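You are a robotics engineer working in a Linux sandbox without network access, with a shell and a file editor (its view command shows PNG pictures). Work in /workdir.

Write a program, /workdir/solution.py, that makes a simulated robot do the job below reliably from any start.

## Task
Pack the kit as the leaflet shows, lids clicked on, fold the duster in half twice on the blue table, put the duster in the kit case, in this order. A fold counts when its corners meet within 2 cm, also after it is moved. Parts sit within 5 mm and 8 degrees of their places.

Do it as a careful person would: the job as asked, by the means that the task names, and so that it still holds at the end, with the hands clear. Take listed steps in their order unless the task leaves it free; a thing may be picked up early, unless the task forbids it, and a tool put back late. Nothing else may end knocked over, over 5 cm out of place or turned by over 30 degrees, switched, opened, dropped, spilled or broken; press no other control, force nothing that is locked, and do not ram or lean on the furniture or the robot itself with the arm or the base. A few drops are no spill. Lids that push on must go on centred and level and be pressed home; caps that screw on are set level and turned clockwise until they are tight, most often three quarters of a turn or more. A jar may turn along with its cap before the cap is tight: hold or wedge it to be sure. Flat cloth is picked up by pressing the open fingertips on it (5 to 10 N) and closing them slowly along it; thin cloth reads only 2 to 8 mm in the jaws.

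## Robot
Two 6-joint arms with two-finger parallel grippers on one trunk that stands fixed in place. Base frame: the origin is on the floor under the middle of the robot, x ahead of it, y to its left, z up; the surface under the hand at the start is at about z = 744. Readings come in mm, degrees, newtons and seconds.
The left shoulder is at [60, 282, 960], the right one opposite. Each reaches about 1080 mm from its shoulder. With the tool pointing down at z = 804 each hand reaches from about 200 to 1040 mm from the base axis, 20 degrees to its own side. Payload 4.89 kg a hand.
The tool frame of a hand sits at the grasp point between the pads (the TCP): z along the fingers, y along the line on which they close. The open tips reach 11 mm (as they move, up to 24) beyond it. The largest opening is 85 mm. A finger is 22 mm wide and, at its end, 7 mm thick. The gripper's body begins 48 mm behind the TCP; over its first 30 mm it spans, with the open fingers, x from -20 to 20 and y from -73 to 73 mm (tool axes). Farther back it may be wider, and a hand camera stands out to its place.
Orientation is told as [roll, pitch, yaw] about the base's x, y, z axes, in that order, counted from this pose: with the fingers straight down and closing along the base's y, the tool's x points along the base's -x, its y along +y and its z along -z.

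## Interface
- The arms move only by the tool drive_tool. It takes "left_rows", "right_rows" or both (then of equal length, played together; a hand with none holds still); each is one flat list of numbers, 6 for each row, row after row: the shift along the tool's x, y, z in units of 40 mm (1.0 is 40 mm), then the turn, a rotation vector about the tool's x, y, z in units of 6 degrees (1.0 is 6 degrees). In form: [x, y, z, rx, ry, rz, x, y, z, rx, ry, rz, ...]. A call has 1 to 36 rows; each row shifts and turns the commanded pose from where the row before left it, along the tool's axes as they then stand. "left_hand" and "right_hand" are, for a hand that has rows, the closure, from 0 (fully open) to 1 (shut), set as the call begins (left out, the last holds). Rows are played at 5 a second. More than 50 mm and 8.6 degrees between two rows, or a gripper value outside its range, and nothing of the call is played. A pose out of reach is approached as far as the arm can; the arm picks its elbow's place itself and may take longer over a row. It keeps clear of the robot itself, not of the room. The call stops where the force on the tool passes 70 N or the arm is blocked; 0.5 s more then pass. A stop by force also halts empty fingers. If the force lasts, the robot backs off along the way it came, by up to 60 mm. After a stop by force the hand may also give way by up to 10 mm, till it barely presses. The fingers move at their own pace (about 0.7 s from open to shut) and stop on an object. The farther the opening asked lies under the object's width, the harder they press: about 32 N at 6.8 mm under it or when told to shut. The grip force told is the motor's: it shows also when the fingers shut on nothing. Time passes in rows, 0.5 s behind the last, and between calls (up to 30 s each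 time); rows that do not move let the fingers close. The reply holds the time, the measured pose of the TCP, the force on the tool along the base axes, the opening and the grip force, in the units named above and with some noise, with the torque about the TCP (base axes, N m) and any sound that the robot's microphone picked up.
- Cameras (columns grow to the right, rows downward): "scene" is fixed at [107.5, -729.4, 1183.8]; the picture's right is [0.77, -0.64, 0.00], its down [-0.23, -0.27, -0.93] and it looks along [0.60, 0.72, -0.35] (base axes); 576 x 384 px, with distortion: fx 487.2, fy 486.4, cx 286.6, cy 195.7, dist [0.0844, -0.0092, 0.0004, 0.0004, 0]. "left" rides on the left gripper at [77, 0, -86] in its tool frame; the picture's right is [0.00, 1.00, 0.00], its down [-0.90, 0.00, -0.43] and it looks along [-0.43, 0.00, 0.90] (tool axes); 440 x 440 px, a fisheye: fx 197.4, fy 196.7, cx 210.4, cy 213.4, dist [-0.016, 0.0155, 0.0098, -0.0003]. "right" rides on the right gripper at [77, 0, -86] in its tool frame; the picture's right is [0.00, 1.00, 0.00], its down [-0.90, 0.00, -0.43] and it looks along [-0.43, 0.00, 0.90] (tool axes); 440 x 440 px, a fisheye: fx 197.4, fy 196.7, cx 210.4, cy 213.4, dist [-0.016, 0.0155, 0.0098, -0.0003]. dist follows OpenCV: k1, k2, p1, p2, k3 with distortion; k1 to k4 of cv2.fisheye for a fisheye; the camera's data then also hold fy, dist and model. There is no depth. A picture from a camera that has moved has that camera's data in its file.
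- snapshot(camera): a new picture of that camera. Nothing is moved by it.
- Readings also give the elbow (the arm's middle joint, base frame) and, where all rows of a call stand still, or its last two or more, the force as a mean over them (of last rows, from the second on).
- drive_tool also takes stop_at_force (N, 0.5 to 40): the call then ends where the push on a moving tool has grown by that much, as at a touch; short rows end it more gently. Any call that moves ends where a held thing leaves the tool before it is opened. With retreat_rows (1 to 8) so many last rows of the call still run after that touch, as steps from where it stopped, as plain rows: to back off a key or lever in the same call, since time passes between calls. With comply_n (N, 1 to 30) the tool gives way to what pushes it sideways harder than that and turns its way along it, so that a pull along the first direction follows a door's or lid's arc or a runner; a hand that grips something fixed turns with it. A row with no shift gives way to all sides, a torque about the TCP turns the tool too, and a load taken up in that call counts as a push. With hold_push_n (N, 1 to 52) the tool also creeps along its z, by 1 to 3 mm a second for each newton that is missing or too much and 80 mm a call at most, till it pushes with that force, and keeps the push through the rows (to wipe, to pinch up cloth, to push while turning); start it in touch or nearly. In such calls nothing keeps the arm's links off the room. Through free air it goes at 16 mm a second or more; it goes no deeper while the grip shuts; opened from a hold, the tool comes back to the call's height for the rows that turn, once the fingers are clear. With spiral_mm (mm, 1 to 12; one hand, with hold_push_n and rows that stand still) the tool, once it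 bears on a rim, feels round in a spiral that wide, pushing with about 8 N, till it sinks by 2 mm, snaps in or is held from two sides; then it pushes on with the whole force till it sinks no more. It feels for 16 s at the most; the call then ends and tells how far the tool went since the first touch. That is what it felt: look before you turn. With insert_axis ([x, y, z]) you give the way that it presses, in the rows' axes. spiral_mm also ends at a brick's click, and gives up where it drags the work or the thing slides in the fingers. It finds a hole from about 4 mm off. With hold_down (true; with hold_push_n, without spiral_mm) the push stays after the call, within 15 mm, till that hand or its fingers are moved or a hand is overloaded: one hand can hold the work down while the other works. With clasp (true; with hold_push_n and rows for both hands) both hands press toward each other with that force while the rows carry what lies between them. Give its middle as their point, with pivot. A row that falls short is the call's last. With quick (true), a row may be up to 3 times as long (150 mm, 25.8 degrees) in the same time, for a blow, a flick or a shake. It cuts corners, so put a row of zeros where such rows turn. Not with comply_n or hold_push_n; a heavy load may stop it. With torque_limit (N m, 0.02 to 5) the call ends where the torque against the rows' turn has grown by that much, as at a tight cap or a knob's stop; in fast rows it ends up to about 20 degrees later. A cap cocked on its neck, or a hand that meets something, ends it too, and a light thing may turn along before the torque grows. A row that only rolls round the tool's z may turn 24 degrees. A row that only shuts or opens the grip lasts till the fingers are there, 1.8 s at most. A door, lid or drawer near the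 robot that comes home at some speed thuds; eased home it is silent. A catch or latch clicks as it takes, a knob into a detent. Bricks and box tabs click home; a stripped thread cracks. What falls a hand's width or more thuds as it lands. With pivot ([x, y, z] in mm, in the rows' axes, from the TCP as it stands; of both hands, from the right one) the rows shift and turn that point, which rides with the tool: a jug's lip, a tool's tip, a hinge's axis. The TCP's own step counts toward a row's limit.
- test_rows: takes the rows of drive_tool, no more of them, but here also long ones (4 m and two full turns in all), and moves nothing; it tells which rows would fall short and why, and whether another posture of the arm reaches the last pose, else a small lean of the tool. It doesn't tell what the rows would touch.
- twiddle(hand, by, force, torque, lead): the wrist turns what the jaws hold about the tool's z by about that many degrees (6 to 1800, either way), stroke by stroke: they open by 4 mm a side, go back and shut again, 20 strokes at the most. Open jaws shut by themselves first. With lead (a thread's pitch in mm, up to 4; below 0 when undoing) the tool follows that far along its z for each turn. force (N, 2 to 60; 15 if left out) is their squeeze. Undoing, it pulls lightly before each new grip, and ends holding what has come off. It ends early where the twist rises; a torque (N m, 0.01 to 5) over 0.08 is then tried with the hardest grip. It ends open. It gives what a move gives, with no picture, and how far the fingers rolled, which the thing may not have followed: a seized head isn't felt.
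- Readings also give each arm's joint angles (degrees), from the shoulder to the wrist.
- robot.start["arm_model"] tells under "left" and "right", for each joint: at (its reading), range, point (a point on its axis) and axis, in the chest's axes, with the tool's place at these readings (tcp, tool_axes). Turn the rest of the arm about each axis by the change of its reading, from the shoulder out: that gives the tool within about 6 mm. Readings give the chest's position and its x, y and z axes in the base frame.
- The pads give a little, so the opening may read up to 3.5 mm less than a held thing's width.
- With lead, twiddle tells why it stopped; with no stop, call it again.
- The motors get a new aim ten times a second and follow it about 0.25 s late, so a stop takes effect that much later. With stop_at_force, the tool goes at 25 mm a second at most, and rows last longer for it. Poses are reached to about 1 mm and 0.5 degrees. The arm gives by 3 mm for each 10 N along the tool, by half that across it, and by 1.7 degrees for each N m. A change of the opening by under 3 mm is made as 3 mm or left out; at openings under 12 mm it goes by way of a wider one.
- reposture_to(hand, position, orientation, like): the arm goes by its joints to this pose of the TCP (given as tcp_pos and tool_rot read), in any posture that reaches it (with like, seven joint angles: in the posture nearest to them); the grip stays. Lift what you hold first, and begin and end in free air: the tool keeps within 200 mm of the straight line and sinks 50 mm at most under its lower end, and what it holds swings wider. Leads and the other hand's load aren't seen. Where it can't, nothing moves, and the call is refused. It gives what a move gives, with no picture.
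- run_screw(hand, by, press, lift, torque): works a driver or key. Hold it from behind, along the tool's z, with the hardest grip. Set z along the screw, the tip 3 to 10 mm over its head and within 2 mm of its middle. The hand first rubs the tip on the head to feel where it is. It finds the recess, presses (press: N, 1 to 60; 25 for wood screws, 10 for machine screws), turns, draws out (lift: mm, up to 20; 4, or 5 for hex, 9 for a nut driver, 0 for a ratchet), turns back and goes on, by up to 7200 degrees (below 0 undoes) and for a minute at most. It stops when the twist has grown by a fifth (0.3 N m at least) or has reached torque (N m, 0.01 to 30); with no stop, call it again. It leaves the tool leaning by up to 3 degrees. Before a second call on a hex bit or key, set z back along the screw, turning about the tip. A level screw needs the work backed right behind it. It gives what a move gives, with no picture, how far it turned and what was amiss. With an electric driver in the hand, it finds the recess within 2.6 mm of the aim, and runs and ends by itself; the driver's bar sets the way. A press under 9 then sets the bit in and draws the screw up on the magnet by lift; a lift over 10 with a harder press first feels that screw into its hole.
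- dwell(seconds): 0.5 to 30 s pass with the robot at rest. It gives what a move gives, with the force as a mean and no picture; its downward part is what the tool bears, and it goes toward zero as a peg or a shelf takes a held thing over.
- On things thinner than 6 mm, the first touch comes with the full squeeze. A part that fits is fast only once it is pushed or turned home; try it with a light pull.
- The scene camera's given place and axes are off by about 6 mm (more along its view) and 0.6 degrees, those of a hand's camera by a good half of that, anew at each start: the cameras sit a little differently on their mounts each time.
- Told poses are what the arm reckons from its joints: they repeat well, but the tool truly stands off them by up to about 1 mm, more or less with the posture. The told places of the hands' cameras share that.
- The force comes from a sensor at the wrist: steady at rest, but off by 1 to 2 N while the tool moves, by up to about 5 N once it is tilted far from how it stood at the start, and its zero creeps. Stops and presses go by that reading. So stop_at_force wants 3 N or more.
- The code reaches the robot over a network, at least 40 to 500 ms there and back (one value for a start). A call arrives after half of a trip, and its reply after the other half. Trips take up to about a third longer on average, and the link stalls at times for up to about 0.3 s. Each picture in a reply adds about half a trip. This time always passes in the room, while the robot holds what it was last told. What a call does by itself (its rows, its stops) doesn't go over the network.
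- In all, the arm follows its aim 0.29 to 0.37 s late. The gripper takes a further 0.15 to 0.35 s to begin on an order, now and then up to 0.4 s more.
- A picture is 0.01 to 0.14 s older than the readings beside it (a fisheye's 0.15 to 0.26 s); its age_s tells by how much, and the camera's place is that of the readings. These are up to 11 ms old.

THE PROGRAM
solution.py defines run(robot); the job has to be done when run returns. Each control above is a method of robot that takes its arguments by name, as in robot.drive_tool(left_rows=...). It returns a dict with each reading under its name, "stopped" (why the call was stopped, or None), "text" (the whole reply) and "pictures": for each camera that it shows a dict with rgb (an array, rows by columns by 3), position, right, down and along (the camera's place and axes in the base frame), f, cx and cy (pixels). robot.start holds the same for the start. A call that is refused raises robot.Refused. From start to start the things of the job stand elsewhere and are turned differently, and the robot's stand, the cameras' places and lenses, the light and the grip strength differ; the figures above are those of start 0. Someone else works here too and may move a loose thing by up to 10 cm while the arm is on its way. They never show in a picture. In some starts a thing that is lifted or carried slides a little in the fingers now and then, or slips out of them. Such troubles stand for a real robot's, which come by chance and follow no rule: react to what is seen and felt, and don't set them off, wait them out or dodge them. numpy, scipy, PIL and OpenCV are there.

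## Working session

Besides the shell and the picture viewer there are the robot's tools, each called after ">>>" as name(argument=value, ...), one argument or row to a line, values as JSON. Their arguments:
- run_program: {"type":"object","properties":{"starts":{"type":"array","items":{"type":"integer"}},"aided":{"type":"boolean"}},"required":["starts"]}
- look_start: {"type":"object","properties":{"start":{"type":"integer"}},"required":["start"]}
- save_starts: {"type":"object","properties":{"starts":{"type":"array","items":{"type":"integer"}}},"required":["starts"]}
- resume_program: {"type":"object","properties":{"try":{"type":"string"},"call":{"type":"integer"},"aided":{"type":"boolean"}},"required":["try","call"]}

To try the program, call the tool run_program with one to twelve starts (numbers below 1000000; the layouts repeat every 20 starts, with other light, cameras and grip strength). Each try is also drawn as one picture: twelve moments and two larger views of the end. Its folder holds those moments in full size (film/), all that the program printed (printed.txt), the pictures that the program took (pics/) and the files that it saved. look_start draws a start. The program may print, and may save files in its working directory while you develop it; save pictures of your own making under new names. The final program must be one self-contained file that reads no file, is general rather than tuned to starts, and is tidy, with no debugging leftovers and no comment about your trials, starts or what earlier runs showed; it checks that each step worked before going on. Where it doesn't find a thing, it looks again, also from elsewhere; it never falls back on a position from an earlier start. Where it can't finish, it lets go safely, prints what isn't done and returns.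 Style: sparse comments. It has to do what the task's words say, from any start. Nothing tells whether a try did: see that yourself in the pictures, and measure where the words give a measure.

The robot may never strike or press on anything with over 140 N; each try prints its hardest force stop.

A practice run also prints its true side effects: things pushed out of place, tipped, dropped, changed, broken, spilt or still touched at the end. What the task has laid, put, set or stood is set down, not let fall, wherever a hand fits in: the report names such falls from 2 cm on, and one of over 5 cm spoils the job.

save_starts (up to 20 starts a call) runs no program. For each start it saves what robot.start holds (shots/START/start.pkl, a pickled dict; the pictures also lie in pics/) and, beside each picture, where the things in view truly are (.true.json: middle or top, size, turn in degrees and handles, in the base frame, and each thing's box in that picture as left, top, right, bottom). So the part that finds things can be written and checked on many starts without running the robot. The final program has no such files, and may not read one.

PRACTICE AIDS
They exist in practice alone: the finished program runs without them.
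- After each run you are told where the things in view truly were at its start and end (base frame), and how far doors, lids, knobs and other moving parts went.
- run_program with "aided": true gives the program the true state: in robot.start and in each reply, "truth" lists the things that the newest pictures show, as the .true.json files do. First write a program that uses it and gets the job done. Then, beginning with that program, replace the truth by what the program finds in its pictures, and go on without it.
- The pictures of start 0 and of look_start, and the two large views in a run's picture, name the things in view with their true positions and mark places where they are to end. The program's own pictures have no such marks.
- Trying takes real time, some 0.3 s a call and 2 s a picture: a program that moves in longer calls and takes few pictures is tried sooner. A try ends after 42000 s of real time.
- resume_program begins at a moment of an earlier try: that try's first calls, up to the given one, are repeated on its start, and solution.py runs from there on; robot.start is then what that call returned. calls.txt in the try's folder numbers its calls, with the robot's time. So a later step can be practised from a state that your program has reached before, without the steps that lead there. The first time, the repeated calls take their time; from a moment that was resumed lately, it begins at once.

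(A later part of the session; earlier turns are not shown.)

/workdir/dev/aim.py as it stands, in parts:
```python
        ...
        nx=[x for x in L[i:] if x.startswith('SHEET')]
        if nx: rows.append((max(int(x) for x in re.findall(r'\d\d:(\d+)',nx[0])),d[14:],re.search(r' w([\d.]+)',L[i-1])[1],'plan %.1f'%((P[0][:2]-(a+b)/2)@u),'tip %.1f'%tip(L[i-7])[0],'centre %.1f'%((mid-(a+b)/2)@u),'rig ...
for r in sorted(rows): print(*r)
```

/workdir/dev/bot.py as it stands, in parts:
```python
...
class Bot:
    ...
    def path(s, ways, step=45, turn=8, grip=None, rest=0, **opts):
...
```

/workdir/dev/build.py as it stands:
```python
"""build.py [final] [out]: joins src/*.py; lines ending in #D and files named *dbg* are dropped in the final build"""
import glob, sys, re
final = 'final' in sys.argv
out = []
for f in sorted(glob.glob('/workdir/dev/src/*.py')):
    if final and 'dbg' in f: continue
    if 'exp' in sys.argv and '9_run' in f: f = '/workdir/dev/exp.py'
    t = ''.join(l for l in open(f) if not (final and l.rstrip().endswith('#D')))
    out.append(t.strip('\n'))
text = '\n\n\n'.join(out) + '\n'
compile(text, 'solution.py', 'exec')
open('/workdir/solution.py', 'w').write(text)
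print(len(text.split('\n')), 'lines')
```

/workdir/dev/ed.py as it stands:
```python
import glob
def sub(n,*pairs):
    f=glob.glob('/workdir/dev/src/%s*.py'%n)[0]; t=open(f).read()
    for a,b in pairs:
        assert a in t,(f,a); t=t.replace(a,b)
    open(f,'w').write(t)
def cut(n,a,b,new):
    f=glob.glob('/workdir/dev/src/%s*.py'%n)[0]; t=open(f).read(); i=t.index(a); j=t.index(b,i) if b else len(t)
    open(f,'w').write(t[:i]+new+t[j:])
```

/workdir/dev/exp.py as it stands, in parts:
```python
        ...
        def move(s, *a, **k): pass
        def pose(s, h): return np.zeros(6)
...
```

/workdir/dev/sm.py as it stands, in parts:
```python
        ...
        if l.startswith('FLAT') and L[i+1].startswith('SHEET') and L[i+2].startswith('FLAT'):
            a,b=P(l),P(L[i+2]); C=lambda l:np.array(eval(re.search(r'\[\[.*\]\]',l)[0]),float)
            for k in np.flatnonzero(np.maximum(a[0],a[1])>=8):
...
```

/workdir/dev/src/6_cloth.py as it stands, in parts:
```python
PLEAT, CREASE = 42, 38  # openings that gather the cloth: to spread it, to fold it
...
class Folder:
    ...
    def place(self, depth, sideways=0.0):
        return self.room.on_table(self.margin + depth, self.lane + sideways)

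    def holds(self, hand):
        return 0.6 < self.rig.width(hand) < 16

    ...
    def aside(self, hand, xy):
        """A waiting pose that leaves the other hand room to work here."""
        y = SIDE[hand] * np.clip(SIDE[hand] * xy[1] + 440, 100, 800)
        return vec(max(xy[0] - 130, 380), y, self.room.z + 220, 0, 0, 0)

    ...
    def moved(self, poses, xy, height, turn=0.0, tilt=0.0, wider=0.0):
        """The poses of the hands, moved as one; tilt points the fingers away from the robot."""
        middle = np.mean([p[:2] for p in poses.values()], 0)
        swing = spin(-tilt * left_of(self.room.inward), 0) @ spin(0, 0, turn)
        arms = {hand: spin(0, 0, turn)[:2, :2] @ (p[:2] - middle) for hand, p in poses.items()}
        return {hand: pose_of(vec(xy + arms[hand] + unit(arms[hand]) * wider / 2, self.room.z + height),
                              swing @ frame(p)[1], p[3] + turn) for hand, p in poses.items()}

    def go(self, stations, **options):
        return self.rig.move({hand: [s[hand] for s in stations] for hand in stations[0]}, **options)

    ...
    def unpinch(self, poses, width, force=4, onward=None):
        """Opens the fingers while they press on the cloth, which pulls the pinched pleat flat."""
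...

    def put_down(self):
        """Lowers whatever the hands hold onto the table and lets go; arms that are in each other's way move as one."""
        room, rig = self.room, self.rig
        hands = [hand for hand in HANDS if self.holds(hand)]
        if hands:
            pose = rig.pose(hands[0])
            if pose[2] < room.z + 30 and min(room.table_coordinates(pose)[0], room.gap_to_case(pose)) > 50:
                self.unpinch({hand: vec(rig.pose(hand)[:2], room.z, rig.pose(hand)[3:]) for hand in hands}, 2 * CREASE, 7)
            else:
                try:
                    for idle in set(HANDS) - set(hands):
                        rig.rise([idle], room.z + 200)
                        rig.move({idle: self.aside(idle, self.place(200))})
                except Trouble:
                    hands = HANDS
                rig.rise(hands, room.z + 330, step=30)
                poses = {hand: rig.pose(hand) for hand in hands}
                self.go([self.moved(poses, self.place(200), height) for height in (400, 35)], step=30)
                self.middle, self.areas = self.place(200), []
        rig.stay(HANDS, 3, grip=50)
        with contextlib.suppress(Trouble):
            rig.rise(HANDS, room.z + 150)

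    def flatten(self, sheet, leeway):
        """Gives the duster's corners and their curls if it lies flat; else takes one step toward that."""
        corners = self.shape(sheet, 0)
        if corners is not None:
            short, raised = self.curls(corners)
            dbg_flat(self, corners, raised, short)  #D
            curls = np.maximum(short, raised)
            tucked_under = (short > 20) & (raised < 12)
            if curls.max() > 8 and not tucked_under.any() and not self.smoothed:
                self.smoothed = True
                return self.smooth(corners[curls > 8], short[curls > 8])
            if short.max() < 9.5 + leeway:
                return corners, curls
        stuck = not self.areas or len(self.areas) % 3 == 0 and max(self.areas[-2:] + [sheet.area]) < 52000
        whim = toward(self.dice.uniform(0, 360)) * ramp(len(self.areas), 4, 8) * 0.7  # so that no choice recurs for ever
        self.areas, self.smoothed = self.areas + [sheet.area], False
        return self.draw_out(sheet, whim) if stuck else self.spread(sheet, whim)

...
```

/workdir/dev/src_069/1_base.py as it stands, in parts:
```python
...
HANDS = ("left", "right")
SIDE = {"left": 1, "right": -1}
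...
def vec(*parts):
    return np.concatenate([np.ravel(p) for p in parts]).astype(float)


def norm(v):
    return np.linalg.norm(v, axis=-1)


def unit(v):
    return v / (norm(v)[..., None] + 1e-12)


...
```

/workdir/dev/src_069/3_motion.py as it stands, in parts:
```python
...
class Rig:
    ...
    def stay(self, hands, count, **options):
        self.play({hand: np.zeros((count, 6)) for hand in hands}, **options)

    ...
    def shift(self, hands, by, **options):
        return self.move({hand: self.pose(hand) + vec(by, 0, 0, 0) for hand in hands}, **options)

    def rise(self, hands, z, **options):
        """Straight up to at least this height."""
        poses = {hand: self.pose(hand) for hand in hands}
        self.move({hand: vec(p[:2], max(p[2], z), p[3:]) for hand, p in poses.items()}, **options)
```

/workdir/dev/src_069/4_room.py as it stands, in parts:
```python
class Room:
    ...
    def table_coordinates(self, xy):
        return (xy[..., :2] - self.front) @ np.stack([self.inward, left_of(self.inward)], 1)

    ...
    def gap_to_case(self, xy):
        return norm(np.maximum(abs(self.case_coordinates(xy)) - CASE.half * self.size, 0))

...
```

View /workdir/runs/071_start238/film.png

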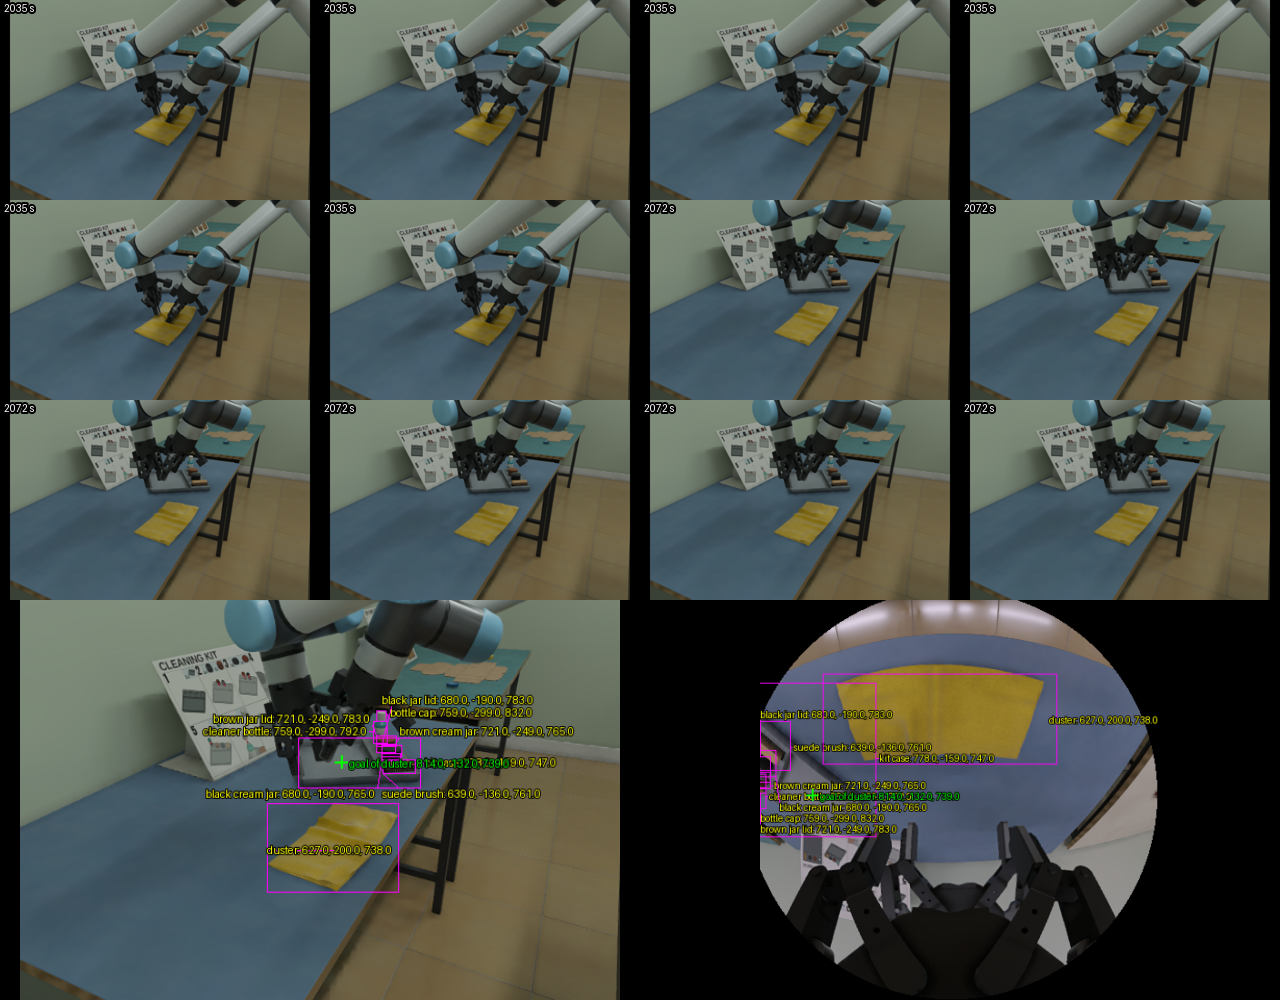

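```bash
cd /workdir && python3 - <<'E'
import sys; sys.path.insert(0,'dev')
from ed import *
cut('6','    def put_down(self):','    def flatten(','''    def put_down(self):
        """Takes the hands apart, lowers whatever they hold onto the table and lets go."""
        room, rig = self.room, self.rig
        poses = {hand: rig.pose(hand) for hand in HANDS if self.holds(hand)}
        idle, apart = [hand for hand in HANDS if hand not in poses], rig.pose("left")[:2] - rig.pose("right")[:2]
        for hand in idle if norm(apart) < 160 else ():
            with contextlib.suppress(Trouble):
                rig.shift([hand], vec(SIDE[hand] * (160 * unit(apart) - apart), 0), step=5, stop_at_force=10)
        if any(p[2] > room.z + 30 or min(room.table_coordinates(p)[0], room.gap_to_case(p)) < 45 for p in poses.values()):
            try:
                for hand in idle:
                    rig.rise([hand], room.z + 200)
                    rig.move({hand: self.aside(hand, self.place(200))})
            except Trouble:  # arms that are in each other's way move as one
                poses = {hand: rig.pose(hand) for hand in HANDS}
            rig.rise(poses, room.z + 330, step=30)
            self.go([self.moved(poses, self.place(200), height) for height in (400, 35)], step=30)
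            self.middle, self.areas = self.place(200), []
        elif poses:
            with contextlib.suppress(Trouble):
                self.unpinch({hand: vec(p[:2], room.z, p[3:]) for hand, p in poses.items()}, 2 * CREASE, 7)
        rig.stay(HANDS, 3, grip=50)
        with contextlib.suppress(Trouble):
            rig.rise(HANDS, room.z + 150, step=20)

''')
E
python3 dev/build.py exp
```

```text
1855 lines
```

>>> resume_program(
  try="069_start238",
  call=777,
  aided=true,
)

```text
start 238: the program ran to its end; ended at 2077 s after 14 calls; force stops 0; side effects: none; picture: runs/072_start238/film.png
truly, at the start (base frame, mm): kit case middle [776.0, -159.0, 747.0], turned 126.0 degrees; cleaner bottle middle [650.0, 249.0, 782.0], turned 166.0 degrees; suede brush middle [879.0, 456.0, 751.0], turned -130.0 degrees; brown cream jar middle [613.0, 383.0, 755.0], turned -104.0 degrees; black cream jar middle [768.0, 122.0, 755.0], turned 20.0 degrees; bottle cap middle [527.0, 336.0, 746.0], turned -172.0 degrees; brown jar lid middle [683.0, 562.0, 741.0], turned -135.0 degrees; black jar lid middle [609.0, 140.0, 741.0], turned -33.0 degrees; duster middle [903.0, 324.0, 755.0], its own corners [[828.0, 403.0, 755.0], [890.0, 330.0, 736.0], [850.0, 279.0, 766.0], [973.0, 420.0, 737.0]], 28% lying open; blue table top [880.0, 35.0, 735.0], turned -87.0 degrees; kit case top [813.0, -132.0, 739.0], turned 126.0 degrees
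truly, at the end (base frame, mm): kit case middle [778.0, -159.0, 747.0], turned 126.0 degrees; cleaner bottle middle [759.0, -299.0, 792.0], turned 108.0 degrees; suede brush middle [639.0, -136.0, 761.0], turned -53.0 degrees; brown cream jar middle [721.0, -249.0, 765.0], turned -174.0 degrees; black cream jar middle [680.0, -190.0, 765.0], turned -55.0 degrees; bottle cap middle [759.0, -299.0, 832.0], turned 83.0 degrees; brown jar lid middle [721.0, -249.0, 783.0], turned 120.0 degrees; black jar lid middle [680.0, -190.0, 783.0], turned -122.0 degrees; duster middle [626.0, 199.0, 738.0], its own corners [[562.0, 51.0, 736.0], [560.0, 349.0, 736.0], [559.0, 340.0, 738.0], [564.0, 56.0, 738.0]], 50% lying open; blue table top [880.0, 35.0, 735.0], turned -87.0 degrees; kit case top [814.0, -132.0, 739.0], turned 126.0 degrees
```

```bash
cd /workdir && cut -c1-330 runs/072_start238/log.txt
```

```text
calibrate [ 775.76 -160.55  125.99  107.12  735.63    1.46    2.35   -6.77    0.25   -0.04   -0.11    0.17   -0.52    0.07    0.19    0.34   -0.03] 0.93
calibrate [ 776.85 -159.44  126.05  107.33  735.53    1.2     2.18   -6.7     0.17    0.07   -0.14   -0.19   -0.82    0.28   -0.02    0.55   -0.  ] 0.94
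track [-0.06 -0.1  -0.02] 0.94
    2053.6 stop_at_f=10.00 r [508.1, 194.7, 789.4] [-0.1, -26.3, 2.5] F[0.6, -1.4, 0.5] w44.5
    2055.2 l [685.2, 207.5, 777.3] [0.5, 17.7, 2.5] F[-0.4, -0.6, -1.4] w4.5
    2057.7 stop_at_f=3.00 l [685.1, 207.5, 762.7] [0.5, 17.7, 2.5] F[-0.8, -0.6, 0.3] w4.5 stopped in row 9 (left hand): the force on the tool changed by as much as was asked; the commanded pose now li
    2059.4 hold_push=5.68 l [684.6, 207.6, 762.4] [0.4, 17.4, 2.5] F[0.8, -1.6, 6.3] w4.5
    2061.4 hold_push=5.68 left_hand=0.70 l [684.4, 207.4, 762.0] [0.4, 17.3, 2.5] F[-0.1, 0.1, 6.3] w25.3
    2063.3 hold_push=5.68 left_hand=0.40 l [683.8, 207.8, 758.9] [0.2, 17.4, 2.5] F[0.8, -0.7, 5.4] w51.5
    2066.1 hold_push=5.68 left_hand=0.11 l [681.6, 207.5, 752.4] [0.7, 17.5, 2.5] F[0.4, -1.2, 8.3] w76.8
    2067.3 l [680.6, 207.7, 764.5] [0.6, 17.4, 2.5] F[-0.5, -0.8, -1.2] w76.2 stopped in row 3 (left hand): the held thing left the tool; the commanded pose is now the measured one
    2068.7 l [681.5, 207.3, 782.4] [0.6, 17.5, 2.5] F[-0.5, -1.0, -1.5] w76.2
    2070.6 left_hand=0.41 right_han=0.41 l [681.5, 207.3, 782.6] [0.6, 17.5, 2.5] F[-0.5, -1.1, -1.5] w49.9 r [508.1, 194.9, 789.6] [-0.1, -26.3, 2.5] F[1.2, -1.2, 0.4] w50.6
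    2073.0 l [681.6, 207.5, 909.0] [0.6, 17.4, 2.5] F[-0.6, -0.7, -1.4] w49.9 r [508.1, 194.9, 907.6] [-0.1, -26.2, 2.5] F[0.5, -1.6, -0.4] w50.6
    2076.3 left_hand=0.00 right_han=0.00 l [558.5, 642.3, 981.0] [-0.1, 0.1, -0.1] F[-0.7, -1.0, 0.1] w85.1 r [687.2, 202.3, 940.3] [-0.2, -0.1, -1.7] F[-0.4, -1.9, 0.4] w85.1
  #0 right
SHEET 0 True 42212 [[42, 27, 0], [55, 325, 0], [53, 316, 2], [45, 32, 2]] 10:298 20:289 21:9 30:5 31:293 32:284 0.5
SHAPE 1 [138.99 280.02 153.   298.64] [1.02 0.8  1.01 0.87] [ 6.02  0.8   0.82 10.31] [154.59 297.38] 297.0
shape None
SHAPE 1 [138.99 280.02 153.   298.64] [1.02 0.8  1.01 0.87] [ 6.02  0.8   0.82 10.31] [154.59 297.38] 297.0
```

View /workdir/runs/072_start238/top00.png

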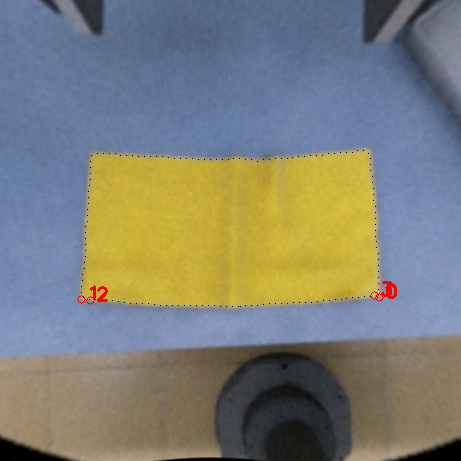

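```bash
cd /workdir && cat > dev/chain.py <<'E'
"""chain.py RUN.. : for each DONE the true spread after each stage"""
import sys,glob,re,numpy as np
for r in sys.argv[1:]:
    for f in sorted(glob.glob('/workdir/runs/%03d_start*/log.txt'%int(r))):
        ch=[]; flat=''
        for l in open(f):
            if l.startswith('FLAT'): flat=' '.join(l.split()).replace('. ',' ').replace('.]',']').replace('[ ','[')[5:]; ch=[]
            if l.startswith('SHEET'):
                d=sorted(int(x) for x in re.findall(r'\d\d:(\d+)',l)); ch.append(d[1] if d[-1]>200 else d[-1]); last=l; n=l.split()[1]
            if l.startswith('TROUBLE duster DONE'):
                C=np.array(eval(re.search(r'\[\[.*\]\]',last).group())); C[:,:2]-=np.median(C[:,:2],0).astype(int)
                print('%2d'%ch[-1],f.split('/')[-2].replace('_start','/'),n,ch[-4:],flat,C.tolist() if ch[-1]>16 else '')
E
python3 dev/chain.py 62 63 65 67 68 | sort -n | cut -c1-200
```

```text
 6 067/220 8 [7, 9, 8, 6] [-4 0 1 2] [6 4 3 3] z [1 1 1 3] off [5 3 4 1] 
 7 062/108 8 [10, 10, 10, 7] [2 -1 1 0] [5 5 1 2] z [3 3 3 3] off [1 3 10 1] 
 7 065/143 9 [7, 9, 10, 7] [4 -0 1 -0] [3 3 2 3] z [5 3 5 2] off [2 4 3 1] 
 8 065/126 8 [3, 8, 11, 8] [-2 0 -0 -1] [4 3 4 4] z [1 1 2 1] off [1 3 4 3] 
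 8 068/235 10 [3, 8, 12, 8] [2 3 0 -1] [6 2 2 3] z [2 6 3 2] off [2 3 1 1] 
 9 062/110 8 [2, 9, 9, 9] [-2 1 5 2] [1 2 1 1] z [0 2 6 0] off [2 3 1 2] 
 9 065/116 7 [4, 8, 12, 9] [-0 2 -2 -0] [3 1 5 3] z [1 3 0 0] off [1 4 4 1] 
10 062/107 8 [6, 8, 9, 10] [3 -2 -2 4] [4 3 4 5] z [1 1 1 1] off [1 3 10 1] 
10 062/112 19 [4, 11, 11, 10] [-2 0 1 -2] [3 7 5 2] z [2 1 3 1] off [1 6 1 2] 
10 067/223 8 [6, 13, 15, 10] [-1 11 2 1] [3 2 5 3] z [3 10 2 2] off [1 2 3 2] 
11 062/106 9 [10, 11, 11, 11] [1 3 -2 3] [5 1 4 6] z [2 4 1 1] off [2 4 3 3] 
11 062/108 16 [7, 10, 12, 11] [5 1 2 -2] [6 4 2 5] z [5 5 3 3] off [3 2 4 3] 
11 062/114 14 [11, 10, 11, 11] [12 -2 1 4] [4 3 3 2] z [11 2 3 3] off [5 4 2 1] 
11 065/122 8 [7, 12, 14, 11] [3 -2 1 2] [4 2 1 2] z [1 1 2 3] off [2 3 3 1] 
11 065/130 8 [13, 14, 16, 11] [5 2 1 -2] [3 2 3 4] z [5 1 3 0] off [1 1 4 3] 
11 067/215 8 [6, 15, 17, 11] [4 -3 -1 4] [6 1 3 5] z [3 3 1 2] off [3 1 4 2] 
12 062/104 9 [7, 12, 13, 12] [2 5 -2 6] [2 4 2 3] z [2 5 2 5] off [1 5 3 2] 
12 065/128 8 [5, 12, 12, 12] [8 -1 2 5] [5 2 3 4] z [1 1 2 3] off [4 1 1 1] 
12 067/224 7 [5, 8, 18, 12] [1 -1 -3 -0] [7 5 3 3] z [3 3 3 3] off [6 6 7 3] 
13 062/113 9 [4, 14, 15, 13] [-2 12 3 -0] [3 3 4 3] z [1 9 1 1] off [2 3 1 1] 
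13 062/115 9 [5, 10, 11, 13] [1 -0 0 -1] [4 3 3 4] z [2 2 3 2] off [1 3 3 1] 
13 067/213 8 [7, 14, 14, 13] [3 1 -1 7] [4 2 4 4] z [1 1 1 6] off [3 2 2 2] 
13 067/222 8 [4, 8, 8, 13] [1 -0 1 -1] [4 2 4 3] z [2 2 3 2] off [2 4 3 2] 
16 062/105 8 [10, 12, 15, 16] [3 -0 1 5] [3 4 5 2] z [2 2 2 7] off [2 1 3 2] 
17 065/161 8 [6, 11, 13, 17] [2 -0 -0 5] [3 4 2 3] z [3 1 3 5] off [2 1 3 2] [[0, 4, 7], [1, -11, 10], [-10, -4, 17], [2, 3, 6]]
17 067/221 8 [8, 15, 15, 17] [1 -2 2 4] [3 3 3 2] z [1 1 1 6] off [1 3 3 2] [[4, -3, 9], [-8, 2, 19], [-3, 6, 6], [3, -2, 7]]
19 062/111 12 [4, 19, 19, 19] [-0 0 3 1] [4 4 5 3] z [3 4 2 2] off [0 4 4 2] [[-11, -1, 6], [-1, 5, 9], [8, 1, 10], [2, -4, 12]]
21 062/106 18 [5, 13, 16, 21] [5 -0 3 0] [2 3 4 3] z [4 1 1 5] off [1 1 1 2] [[2, -1, 10], [-5, -1, 6], [-1, 1, 5], [7, 13, 17]]
23 065/124 9 [24, 25, 25, 23] [7 -6 -1 7] [5 4 4 6] z [6 2 2 2] off [4 5 9 4] [[-2, -5, 6], [0, 4, 9], [0, 4, 12], [21, -5, 12]]
```

```bash
cd /workdir && python3 dev/build.py final && python3 dev/lint.py; cp solution.py dev/final_073.py; grep -n "#" solution.py | cut -c1-170; grep -n -i "dbg\|truth\|open(\|pickle\|print(" solution.py; awk 'length>130' solution.py | wc -l
```

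```text
1719 lines
unused run
unused global run
attrs never read set()
long lines []
17:TIP = 24.6  # shut fingertips beyond the TCP
29:FAULTS = (Trouble, ValueError, np.linalg.LinAlgError)  # the last two: a fit or a search had nothing to work on
98:# The kit at unit size; its true size is measured on the case.
111:# along: place in the row; seat: height of its foot when packed; hold: fingertips above its foot
318:Spot = namedtuple("Spot", "xy yaw tilt floor")  # floor: height over the table of what it rests on
374:# A pose is x, y, z of the shut fingertips, the yaw, and the fingers' lean toward x and y.
784:        sag = np.clip(part.shape.height * self.size - hold - clearance, 2, 25)  # it may slide in the fingers
1034:PLEAT, CREASE = 42, 38  # openings that gather the cloth: to spread it, to fold it
1035:FOUR_LAYERS = 2.95  # the least that they read in the jaws
1036:OVERHANG = 33  # of the folded duster's corner over the table's edge, where a finger gets under it
1038:Sheet = namedtuple("Sheet", "outline middle area")  # the outline runs anticlockwise, a point every 2 mm
1372:        if room.gap_to_case(sheet.middle) < 50:  # it must hang clear of the kit before it leaves the case
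1619:            except Trouble:  # arms that are in each other's way move as one
1644:        whim = toward(self.dice.uniform(0, 360)) * ramp(len(self.areas), 4, 8) * 0.7  # so that no choice recurs for ever
1715:        print("Done: the kit is packed and the folded duster lies in the case.")
1718:        print(f"Not done: {', '.join(to_do)} ({trouble}).")
0
```

>>> run_program(
  starts=[249,250,251,252,253,254,255,256,257,258,259,260],
)

```text
start 249: the program ran to its end; ended at 1249 s after 442 calls; force stops 0; side effects: none; picture: runs/073_start249/film.png
truly, at the start (base frame, mm): kit case middle [749.0, -574.0, 743.0], turned -57.0 degrees; cleaner bottle middle [697.0, 325.0, 776.0], turned -17.0 degrees; suede brush middle [757.0, 147.0, 747.0], turned 136.0 degrees; brown cream jar middle [688.0, -169.0, 751.0], turned 131.0 degrees; black cream jar middle [862.0, -329.0, 751.0], turned 67.0 degrees; bottle cap middle [702.0, 37.0, 743.0], turned -23.0 degrees; brown jar lid middle [644.0, 127.0, 737.0], turned -42.0 degrees; black jar lid middle [703.0, -54.0, 737.0], turned 151.0 degrees; duster middle [926.0, 137.0, 751.0], its own corners [[864.0, 214.0, 736.0], [911.0, 132.0, 732.0], [905.0, 8.0, 732.0], [1027.0, 215.0, 732.0]], 30% lying open; blue table top [880.0, -178.0, 732.0], turned -96.0 degrees; kit case top [712.0, -599.0, 735.0], turned -57.0 degrees
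truly, at the end (base frame, mm): kit case middle [744.0, -566.0, 743.0], turned -58.0 degrees; cleaner bottle middle [774.0, -432.0, 786.0], turned -94.0 degrees; suede brush middle [875.0, -598.0, 757.0], turned 122.0 degrees; brown cream jar middle [805.0, -486.0, 760.0], turned 77.0 degrees; black cream jar middle [843.0, -544.0, 760.0], turned 24.0 degrees; bottle cap middle [774.0, -432.0, 825.0], turned -104.0 degrees; brown jar lid middle [805.0, -486.0, 778.0], turned -137.0 degrees; black jar lid middle [843.0, -544.0, 778.0], turned 41.0 degrees; duster middle [702.0, -590.0, 739.0], its own corners [[611.0, -567.0, 750.0], [607.0, -570.0, 736.0], [609.0, -567.0, 737.0], [610.0, -567.0, 748.0]], 27% lying open; blue table top [880.0, -178.0, 732.0], turned -96.0 degrees; kit case top [706.0, -589.0, 735.0], turned -58.0 degrees
Done: the kit is packed and the folded duster lies in the case.

start 250: the program ran to its end; ended at 830 s after 357 calls; force stops 0; side effects: none; picture: runs/073_start250/film.png
truly, at the start (base frame, mm): kit case middle [776.0, -389.0, 749.0], turned -47.0 degrees; cleaner bottle middle [815.0, 259.0, 784.0], turned -83.0 degrees; suede brush middle [675.0, 145.0, 754.0], turned -141.0 degrees; brown cream jar middle [636.0, 274.0, 757.0], turned -126.0 degrees; black cream jar middle [678.0, -36.0, 757.0], turned 0.0 degrees; bottle cap middle [766.0, 82.0, 749.0], turned 27.0 degrees; brown jar lid middle [629.0, -123.0, 743.0], turned 58.0 degrees; black jar lid middle [803.0, -130.0, 743.0], turned 141.0 degrees; duster middle [895.0, 204.0, 759.0], its own corners [[823.0, 280.0, 750.0], [867.0, 192.0, 738.0], [851.0, 152.0, 772.0], [910.0, 313.0, 739.0]], 25% lying open; blue table top [898.0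, -140.0, 737.0], turned -92.0 degrees; kit case top [743.0, -420.0, 741.0], turned -47.0 degrees
truly, at the end (base frame, mm): kit case middle [778.0, -388.0, 749.0], turned -47.0 degrees; cleaner bottle middle [781.0, -246.0, 794.0], turned -136.0 degrees; suede brush middle [917.0, -397.0, 764.0], turned -47.0 degrees; brown cream jar middle [824.0, -292.0, 767.0], turned 167.0 degrees; black cream jar middle [874.0, -346.0, 767.0], turned -53.0 degrees; bottle cap middle [781.0, -246.0, 835.0], turned -51.0 degrees; brown jar lid middle [824.0, -292.0, 785.0], turned -5.0 degrees; black jar lid middle [874.0, -346.0, 785.0], turned 52.0 degrees; duster middle [739.0, -421.0, 745.0], its own corners [[641.0, -417.0, 744.0], [645.0, -414.0, 746.0], [645.0, -419.0, 751.0], [642.0, -419.0, 743.0]], 27% lying open; blue table top [898.0, -140.0, 737.0], turned -92.0 degrees; kit case top [744.0, -420.0, 741.0], turned -47.0 degrees
Done: the kit is packed and the folded duster lies in the case.

start 251: the program ran to its end; ended at 1163 s after 467 calls; force stops 0; side effects: none; picture: runs/073_start251/film.png
truly, at the start (base frame, mm): kit case middle [828.0, -319.0, 759.0], turned -122.0 degrees; cleaner bottle middle [648.0, 203.0, 792.0], turned 61.0 degrees; suede brush middle [710.0, 194.0, 763.0], turned 15.0 degrees; brown cream jar middle [691.0, -85.0, 766.0], turned -27.0 degrees; black cream jar middle [658.0, 334.0, 766.0], turned 94.0 degrees; bottle cap middle [743.0, 89.0, 758.0], turned 86.0 degrees; brown jar lid middle [846.0, 37.0, 753.0], turned -19.0 degrees; black jar lid middle [695.0, -2.0, 753.0], turned -149.0 degrees; duster middle [916.0, 178.0, 767.0], its own corners [[825.0, 243.0, 755.0], [890.0,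 172.0, 749.0], [920.0, 98.0, 772.0], [960.0, 289.0, 748.0]], 32% lying open; blue table top [913.0, -50.0, 747.0], turned -88.0 degrees; kit case top [792.0, -296.0, 751.0], turned -122.0 degrees
truly, at the end (base frame, mm): kit case middle [829.0, -319.0, 759.0], turned -122.0 degrees; cleaner bottle middle [960.0, -285.0, 801.0], turned 94.0 degrees; suede brush middle [856.0, -449.0, 772.0], turned 58.0 degrees; brown cream jar middle [928.0, -339.0, 776.0], turned -17.0 degrees; black cream jar middle [892.0, -396.0, 776.0], turned 157.0 degrees; bottle cap middle [960.0, -285.0, 839.0], turned 116.0 degrees; brown jar lid middle [928.0, -339.0, 793.0], turned -51.0 degrees; black jar lid middle [892.0, -396.0, 793.0], turned -114.0 degrees; duster middle [784.0, -288.0, 755.0], its own corners [[766.0, -193.0, 757.0], [769.0, -193.0, 757.0], [766.0, -195.0, 762.0], [766.0, -194.0, 752.0]], 27% lying open; blue table top [913.0, -50.0, 747.0], turned -88.0 degrees; kit case top [792.0, -296.0, 751.0], turned -122.0 degrees
Done: the kit is packed and the folded duster lies in the case.

start 252: the program ran to its end; ended at 1112 s after 450 calls; force stops 0; side effects: none; picture: runs/073_start252/film.png
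truly, at the start (base frame, mm): kit case middle [756.0, -90.0, 745.0], turned -144.0 degrees; cleaner bottle middle [614.0, 278.0, 777.0], turned 52.0 degrees; suede brush middle [744.0, 566.0, 749.0], turned 68.0 degrees; brown cream jar middle [639.0, 149.0, 752.0], turned -116.0 degrees; black cream jar middle [541.0, 294.0, 752.0], turned 170.0 degrees; bottle cap middle [500.0, 533.0, 744.0], turned 34.0 degrees; brown jar lid middle [632.0, 441.0, 739.0], turned 56.0 degrees; black jar lid middle [536.0, 385.0, 739.0], turned 42.0 degrees; duster middle [885.0, 431.0, 753.0], its own corners [[797.0, 468.0, 743.0], [870.0, 416.0, 738.0], [848.0, 374.0, 738.0], [907.0, 542.0, 734.0]], 25% lying open; blue table top [866.0, 133.0, 733.0], turned -84.0 degrees; kit case top [730.0, -55.0, 737.0], turned -144.0 degrees
truly, at the end (base frame, mm): kit case middle [758.0, -89.0, 745.0], turned -144.0 degrees; cleaner bottle middle [893.0, -106.0, 787.0], turned 45.0 degrees; suede brush middle [737.0, -220.0, 758.0], turned 36.0 degrees; brown cream jar middle [843.0, -145.0, 761.0], turned -96.0 degrees; black cream jar middle [788.0, -185.0, 761.0], turned -137.0 degrees; bottle cap middle [893.0, -106.0, 825.0], turned 13.0 degrees; brown jar lid middle [843.0, -145.0, 779.0], turned 139.0 degrees; black jar lid middle [788.0, -185.0, 779.0], turned 57.0 degrees; duster middle [729.0, -54.0, 741.0], its own corners [[637.0, -42.0, 746.0], [631.0, -45.0, 739.0], [632.0, -42.0, 740.0], [635.0, -38.0, 743.0]], 27% lying open; blue table top [866.0, 133.0, 733.0], turned -84.0 degrees; kit case top [733.0, -54.0, 737.0], turned -144.0 degrees
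Done: the kit is packed and the folded duster lies in the case.

start 253: the program ran to its end; ended at 823 s after 352 calls; force stops 0; side effects: none; picture: runs/073_start253/film.png
truly, at the start (base frame, mm): kit case middle [697.0, -186.0, 757.0], turned -16.0 degrees; cleaner bottle middle [605.0, 537.0, 790.0], turned -17.0 degrees; suede brush middle [515.0, 393.0, 761.0], turned -120.0 degrees; brown cream jar middle [582.0, 606.0, 764.0], turned -148.0 degrees; black cream jar middle [580.0, 238.0, 764.0], turned -26.0 degrees; bottle cap middle [510.0, 133.0, 756.0], turned -77.0 degrees; brown jar lid middle [670.0, 192.0, 751.0], turned -172.0 degrees; black jar lid middle [493.0, 64.0, 751.0], turned -125.0 degrees; duster middle [752.0, 364.0, 769.0], its own corners [[684.0, 423.0, 751.0], [744.0, 366.0, 746.0], [701.0, 311.0, 762.0], [799.0, 465.0, 746.0]], 24% lying open; blue table top [764.0, 85.0, 745.0], turned -87.0 degrees; kit case top [685.0, -229.0, 749.0], turned -16.0 degrees
truly, at the end (base frame, mm): kit case middle [697.0, -186.0, 757.0], turned -16.0 degrees; cleaner bottle middle [627.0, -68.0, 799.0], turned -132.0 degrees; suede brush middle [816.0, -122.0, 770.0], turned -16.0 degrees; brown cream jar middle [687.0, -85.0, 774.0], turned -121.0 degrees; black cream jar middle [753.0, -103.0, 774.0], turned -84.0 degrees; bottle cap middle [627.0, -68.0, 838.0], turned -129.0 degrees; brown jar lid middle [687.0, -85.0, 791.0], turned 136.0 degrees; black jar lid middle [753.0, -103.0, 791.0], turned 173.0 degrees; duster middle [688.0, -229.0, 753.0], its own corners [[606.0, -283.0, 750.0], [600.0, -277.0, 754.0], [600.0, -271.0, 755.0], [603.0, -272.0, 757.0]], 27% lying open; blue table top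 [764.0, 85.0, 745.0], turned -87.0 degrees; kit case top [686.0, -228.0, 749.0], turned -16.0 degrees
Done: the kit is packed and the folded duster lies in the case.

start 254: the program ran to its end; ended at 2488 s after 1030 calls; force stops 0; side effects: none; picture: runs/073_start254/film.png
truly, at the start (base frame, mm): kit case middle [701.0, -441.0, 748.0], turned 106.0 degrees; cleaner bottle middle [572.0, 152.0, 782.0], turned 91.0 degrees; suede brush middle [468.0, 249.0, 752.0], turned -121.0 degrees; brown cream jar middle [578.0, -37.0, 756.0], turned -69.0 degrees; black cream jar middle [667.0, -61.0, 756.0], turned -167.0 degrees; bottle cap middle [607.0, 343.0, 747.0], turned -115.0 degrees; brown jar lid middle [587.0, -176.0, 742.0], turned 144.0 degrees; black jar lid middle [474.0, 27.0, 742.0], turned 68.0 degrees; duster middle [766.0, 168.0, 757.0], its own corners [[677.0, 182.0, 751.0], [719.0, 156.0, 737.0], [766.0, 93.0, 749.0], [795.0, 255.0, 737.0]], 22% lying open; blue table top [768.0, -133.0, 736.0], turned -89.0 degrees; kit case top [744.0, -428.0, 740.0], turned 106.0 degrees; kit leaflet middle [992.0, -295.0, 863.0], turned -90.0 degrees
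truly, at the end (base frame, mm): kit case middle [703.0, -441.0, 748.0], turned 106.0 degrees; cleaner bottle middle [637.0, -565.0, 792.0], turned -20.0 degrees; suede brush middle [581.0, -372.0, 762.0], turned -74.0 degrees; brown cream jar middle [620.0, -503.0, 765.0], turned -156.0 degrees; black cream jar middle [600.0, -437.0, 765.0], turned 124.0 degrees; bottle cap middle [637.0, -565.0, 832.0], turned 137.0 degrees; brown jar lid middle [620.0, -503.0, 783.0], turned 58.0 degrees; black jar lid middle [600.0, -437.0, 783.0], turned -42.0 degrees; duster middle [744.0, -428.0, 744.0], its own corners [[795.0, -347.0, 753.0], [794.0, -349.0, 756.0], [789.0, -343.0, 745.0], [796.0, -346.0, 751.0]], 27% lying open; blue table top [768.0, -133.0, 736.0], turned -89.0 degrees; kit case top [747.0, -429.0, 740.0], turned 106.0 degrees
Done: the kit is packed and the folded duster lies in the case.

start 255: the program ran to its end; ended at 779 s after 309 calls; force stops 0; side effects: none; picture: runs/073_start255/film.png
truly, at the start (base frame, mm): kit case middle [539.0, -520.0, 758.0], turned -109.0 degrees; cleaner bottle middle [655.0, 263.0, 796.0], turned 35.0 degrees; suede brush middle [486.0, 274.0, 763.0], turned 175.0 degrees; brown cream jar middle [429.0, -8.0, 767.0], turned 111.0 degrees; black cream jar middle [546.0, -156.0, 767.0], turned -8.0 degrees; bottle cap middle [478.0, 110.0, 758.0], turned 86.0 degrees; brown jar lid middle [525.0, -235.0, 752.0], turned -155.0 degrees; black jar lid middle [577.0, -65.0, 752.0], turned 174.0 degrees; duster middle [767.0, 90.0, 767.0], its own corners [[706.0, 166.0, 752.0], [763.0, 99.0, 746.0], [714.0, 52.0, 778.0], [832.0, 184.0, 746.0]], 27% lying open; blue table top [721.0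, -182.0, 745.0], turned -96.0 degrees; kit case top [492.0, -504.0, 750.0], turned -109.0 degrees; kit leaflet middle [941.0, -451.0, 869.0], turned -98.0 degrees
truly, at the end (base frame, mm): kit case middle [539.0, -520.0, 758.0], turned -109.0 degrees; cleaner bottle middle [676.0, -449.0, 807.0], turned 102.0 degrees; suede brush middle [604.0, -656.0, 774.0], turned 71.0 degrees; brown cream jar middle [655.0, -514.0, 778.0], turned -32.0 degrees; black cream jar middle [630.0, -588.0, 778.0], turned -151.0 degrees; bottle cap middle [676.0, -449.0, 850.0], turned 123.0 degrees; brown jar lid middle [655.0, -514.0, 797.0], turned 89.0 degrees; black jar lid middle [630.0, -588.0, 797.0], turned 42.0 degrees; duster middle [488.0, -505.0, 753.0], its own corners [[443.0, -420.0, 750.0], [449.0, -417.0, 754.0], [449.0, -416.0, 756.0], [449.0, -419.0, 759.0]], 27% lying open; blue table top [721.0, -182.0, 745.0], turned -96.0 degrees; kit case top [492.0, -504.0, 750.0], turned -109.0 degrees
Done: the kit is packed and the folded duster lies in the case.

start 256: the program ran to its end; ended at 740 s after 322 calls; force stops 0; side effects: none; picture: runs/073_start256/film.png
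truly, at the start (base frame, mm): kit case middle [657.0, -190.0, 751.0], turned 9.0 degrees; cleaner bottle middle [452.0, 490.0, 785.0], turned -8.0 degrees; suede brush middle [571.0, 188.0, 755.0], turned -33.0 degrees; brown cream jar middle [445.0, -46.0, 759.0], turned 169.0 degrees; black cream jar middle [422.0, 344.0, 759.0], turned -11.0 degrees; bottle cap middle [527.0, 298.0, 751.0], turned -2.0 degrees; brown jar lid middle [449.0, 203.0, 745.0], turned -71.0 degrees; black jar lid middle [557.0, 50.0, 745.0], turned 149.0 degrees; duster middle [728.0, 293.0, 760.0], its own corners [[661.0, 368.0, 746.0], [715.0, 307.0, 740.0], [681.0, 241.0, 771.0], [804.0, 386.0, 740.0]], 29% lying open; blue table top [740.0, 9.0, 739.0], turned -86.0 degrees; kit case top [663.0, -235.0, 743.0], turned 9.0 degrees
truly, at the end (base frame, mm): kit case middle [657.0, -190.0, 751.0], turned 8.0 degrees; cleaner bottle middle [542.0, -108.0, 795.0], turned -37.0 degrees; suede brush middle [742.0, -80.0, 765.0], turned 8.0 degrees; brown cream jar middle [606.0, -98.0, 769.0], turned -175.0 degrees; black cream jar middle [675.0, -89.0, 769.0], turned -57.0 degrees; bottle cap middle [542.0, -108.0, 835.0], turned -58.0 degrees; brown jar lid middle [606.0, -98.0, 787.0], turned -109.0 degrees; black jar lid middle [675.0, -89.0, 787.0], turned 126.0 degrees; duster middle [662.0, -235.0, 747.0], its own corners [[719.0, -158.0, 753.0], [717.0, -154.0, 745.0], [719.0, -155.0, 749.0], [723.0, -160.0, 751.0]], 27% lying open; blue table top [740.0, 9.0, 739.0], turned -86.0 degrees; kit case top [664.0, -235.0, 743.0], turned 8.0 degrees
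Done: the kit is packed and the folded duster lies in the case.

start 257: the program ran to its end; ended at 877 s after 354 calls; force stops 0; side effects: none; picture: runs/073_start257/film.png
truly, at the start (base frame, mm): kit case middle [768.0, -219.0, 744.0], turned 99.0 degrees; cleaner bottle middle [592.0, 349.0, 780.0], turned 148.0 degrees; suede brush middle [632.0, 505.0, 749.0], turned -55.0 degrees; brown cream jar middle [642.0, 7.0, 752.0], turned -16.0 degrees; black cream jar middle [680.0, 161.0, 752.0], turned -81.0 degrees; bottle cap middle [675.0, 390.0, 744.0], turned -51.0 degrees; brown jar lid middle [817.0, 79.0, 738.0], turned 176.0 degrees; black jar lid middle [865.0, -9.0, 738.0], turned -125.0 degrees; duster middle [879.0, 311.0, 754.0], its own corners [[813.0, 385.0, 744.0], [859.0, 303.0, 733.0], [829.0, 276.0, 752.0], [944.0, 406.0, 733.0]], 25% lying open; blue table top [877.0, 33.0, 732.0], turned -85.0 degrees; kit case top [814.0, -212.0, 736.0], turned 99.0 degrees
truly, at the end (base frame, mm): kit case middle [771.0, -218.0, 744.0], turned 99.0 degrees; cleaner bottle middle [690.0, -336.0, 790.0], turned 37.0 degrees; suede brush middle [656.0, -131.0, 759.0], turned -81.0 degrees; brown cream jar middle [680.0, -274.0, 763.0], turned -107.0 degrees; black cream jar middle [668.0, -199.0, 763.0], turned -175.0 degrees; bottle cap middle [690.0, -336.0, 831.0], turned -166.0 degrees; brown jar lid middle [680.0, -274.0, 781.0], turned 74.0 degrees; black jar lid middle [668.0, -199.0, 781.0], turned 74.0 degrees; duster middle [816.0, -211.0, 739.0], its own corners [[733.0, -159.0, 737.0], [735.0, -153.0, 741.0], [739.0, -153.0, 742.0], [740.0, -158.0, 744.0]], 27% lying open; blue table top [877.0,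 33.0, 732.0], turned -85.0 degrees; kit case top [817.0, -210.0, 736.0], turned 99.0 degrees
Done: the kit is packed and the folded duster lies in the case.

start 258: the program ran to its end; ended at 1278 s after 540 calls; force stops 0; side effects: none; picture: runs/073_start258/film.png
truly, at the start (base frame, mm): kit case middle [776.0, -159.0, 747.0], turned 126.0 degrees; cleaner bottle middle [650.0, 249.0, 782.0], turned 166.0 degrees; suede brush middle [879.0, 456.0, 751.0], turned -130.0 degrees; brown cream jar middle [613.0, 383.0, 755.0], turned -104.0 degrees; black cream jar middle [768.0, 122.0, 755.0], turned 20.0 degrees; bottle cap middle [527.0, 336.0, 746.0], turned -172.0 degrees; brown jar lid middle [683.0, 562.0, 741.0], turned -135.0 degrees; black jar lid middle [609.0, 140.0, 741.0], turned -33.0 degrees; duster middle [903.0, 324.0, 755.0], its own corners [[828.0, 403.0, 755.0], [890.0, 330.0, 736.0], [850.0, 279.0, 766.0], [973.0, 420.0, 737.0]], 28% lying open; blue table top [880.0, 35.0, 735.0], turned -87.0 degrees; kit case top [813.0, -132.0, 739.0], turned 126.0 degrees
truly, at the end (base frame, mm): kit case middle [778.0, -161.0, 747.0], turned 126.0 degrees; cleaner bottle middle [760.0, -302.0, 792.0], turned 92.0 degrees; suede brush middle [638.0, -137.0, 761.0], turned -54.0 degrees; brown cream jar middle [720.0, -251.0, 765.0], turned -175.0 degrees; black cream jar middle [680.0, -193.0, 765.0], turned -63.0 degrees; bottle cap middle [760.0, -302.0, 832.0], turned 85.0 degrees; brown jar lid middle [720.0, -251.0, 783.0], turned 121.0 degrees; black jar lid middle [680.0, -193.0, 783.0], turned -122.0 degrees; duster middle [814.0, -125.0, 743.0], its own corners [[835.0, -32.0, 743.0], [828.0, -27.0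, 740.0], [825.0, -31.0, 746.0], [833.0, -33.0, 740.0]], 28% lying open; blue table top [880.0, 35.0, 735.0], turned -87.0 degrees; kit case top [815.0, -134.0, 739.0], turned 126.0 degrees
Done: the kit is packed and the folded duster lies in the case.

start 259: the program ran to its end; ended at 1819 s after 769 calls; force stops 0; side effects: none; picture: runs/073_start259/film.png
truly, at the start (base frame, mm): kit case middle [756.0, -327.0, 743.0], turned 77.0 degrees; cleaner bottle middle [516.0, 277.0, 777.0], turned -144.0 degrees; suede brush middle [764.0, -107.0, 748.0], turned 48.0 degrees; brown cream jar middle [528.0, -94.0, 751.0], turned 71.0 degrees; black cream jar middle [617.0, 314.0, 751.0], turned 75.0 degrees; bottle cap middle [590.0, 83.0, 743.0], turned 4.0 degrees; brown jar lid middle [616.0, 182.0, 738.0], turned -65.0 degrees; black jar lid middle [649.0, -77.0, 738.0], turned -163.0 degrees; duster middle [799.0, 224.0, 753.0], its own corners [[707.0, 264.0, 737.0], [763.0, 203.0, 736.0], [773.0, 169.0, 752.0], [884.0, 326.0, 733.0]], 26% lying open; blue table top [820.0, -118.0, 732.0], turned -88.0 degrees; kit case top [799.0, -336.0, 736.0], turned 77.0 degrees
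truly, at the end (base frame, mm): kit case middle [757.0, -328.0, 743.0], turned 78.0 degrees; cleaner bottle middle [644.0, -406.0, 787.0], turned -114.0 degrees; suede brush middle [686.0, -213.0, 757.0], turned 78.0 degrees; brown cream jar middle [656.0, -345.0, 761.0], turned 128.0 degrees; black cream jar middle [673.0, -276.0, 761.0], turned 147.0 degrees; bottle cap middle [644.0, -406.0, 826.0], turned 49.0 degrees; brown jar lid middle [656.0, -345.0, 778.0], turned -25.0 degrees; black jar lid middle [673.0, -276.0, 778.0], turned -103.0 degrees; duster middle [799.0, -339.0, 740.0], its own corners [[751.0, -256.0, 747.0], [747.0, -259.0, 747.0], [741.0, -262.0, 738.0], [751.0, -256.0, 745.0]], 27% lying open; blue table top [820.0, -118.0, 732.0], turned -88.0 degrees; kit case top [800.0, -338.0, 736.0], turned 78.0 degrees
Done: the kit is packed and the folded duster lies in the case.

start 260: the program ran to its end; ended at 1885 s after 804 calls; force stops 0; side effects: none; picture: runs/073_start260/film.png
truly, at the start (base frame, mm): kit case middle [675.0, -247.0, 755.0], turned -24.0 degrees; cleaner bottle middle [567.0, 92.0, 788.0], turned -39.0 degrees; suede brush middle [522.0, 364.0, 760.0], turned -90.0 degrees; brown cream jar middle [545.0, 181.0, 763.0], turned 136.0 degrees; black cream jar middle [627.0, -17.0, 763.0], turned -140.0 degrees; bottle cap middle [759.0, 98.0, 755.0], turned -77.0 degrees; brown jar lid middle [510.0, 271.0, 750.0], turned 9.0 degrees; black jar lid middle [748.0, 8.0, 750.0], turned -51.0 degrees; duster middle [761.0, 336.0, 765.0], its own corners [[684.0, 399.0, 749.0], [746.0, 334.0, 745.0], [716.0, 282.0, 745.0], [852.0, 423.0, 745.0]], 28% lying open; blue table top [781.0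, -2.0, 744.0], turned -87.0 degrees; kit case top [657.0, -286.0, 748.0], turned -24.0 degrees; kit leaflet middle [1003.0, -207.0, 880.0], turned -91.0 degrees
truly, at the end (base frame, mm): kit case middle [675.0, -245.0, 755.0], turned -24.0 degrees; cleaner bottle middle [626.0, -122.0, 797.0], turned -83.0 degrees; suede brush middle [798.0, -200.0, 769.0], turned -24.0 degrees; brown cream jar middle [679.0, -145.0, 772.0], turned 58.0 degrees; black cream jar middle [741.0, -174.0, 772.0], turned 121.0 degrees; bottle cap middle [626.0, -122.0, 835.0], turned -132.0 degrees; brown jar lid middle [679.0, -145.0, 789.0], turned -72.0 degrees; black jar lid middle [741.0, -174.0, 789.0], turned -103.0 degrees; duster middle [657.0, -284.0, 752.0], its own corners [[566.0, -314.0, 761.0], [570.0, -316.0, 763.0], [569.0, -325.0, 750.0], [566.0, -319.0, 761.0]], 28% lying open; blue table top [781.0, -2.0, 744.0], turned -87.0 degrees; kit case top [657.0, -284.0, 748.0], turned -24.0 degrees
Done: the kit is packed and the folded duster lies in the case.
```

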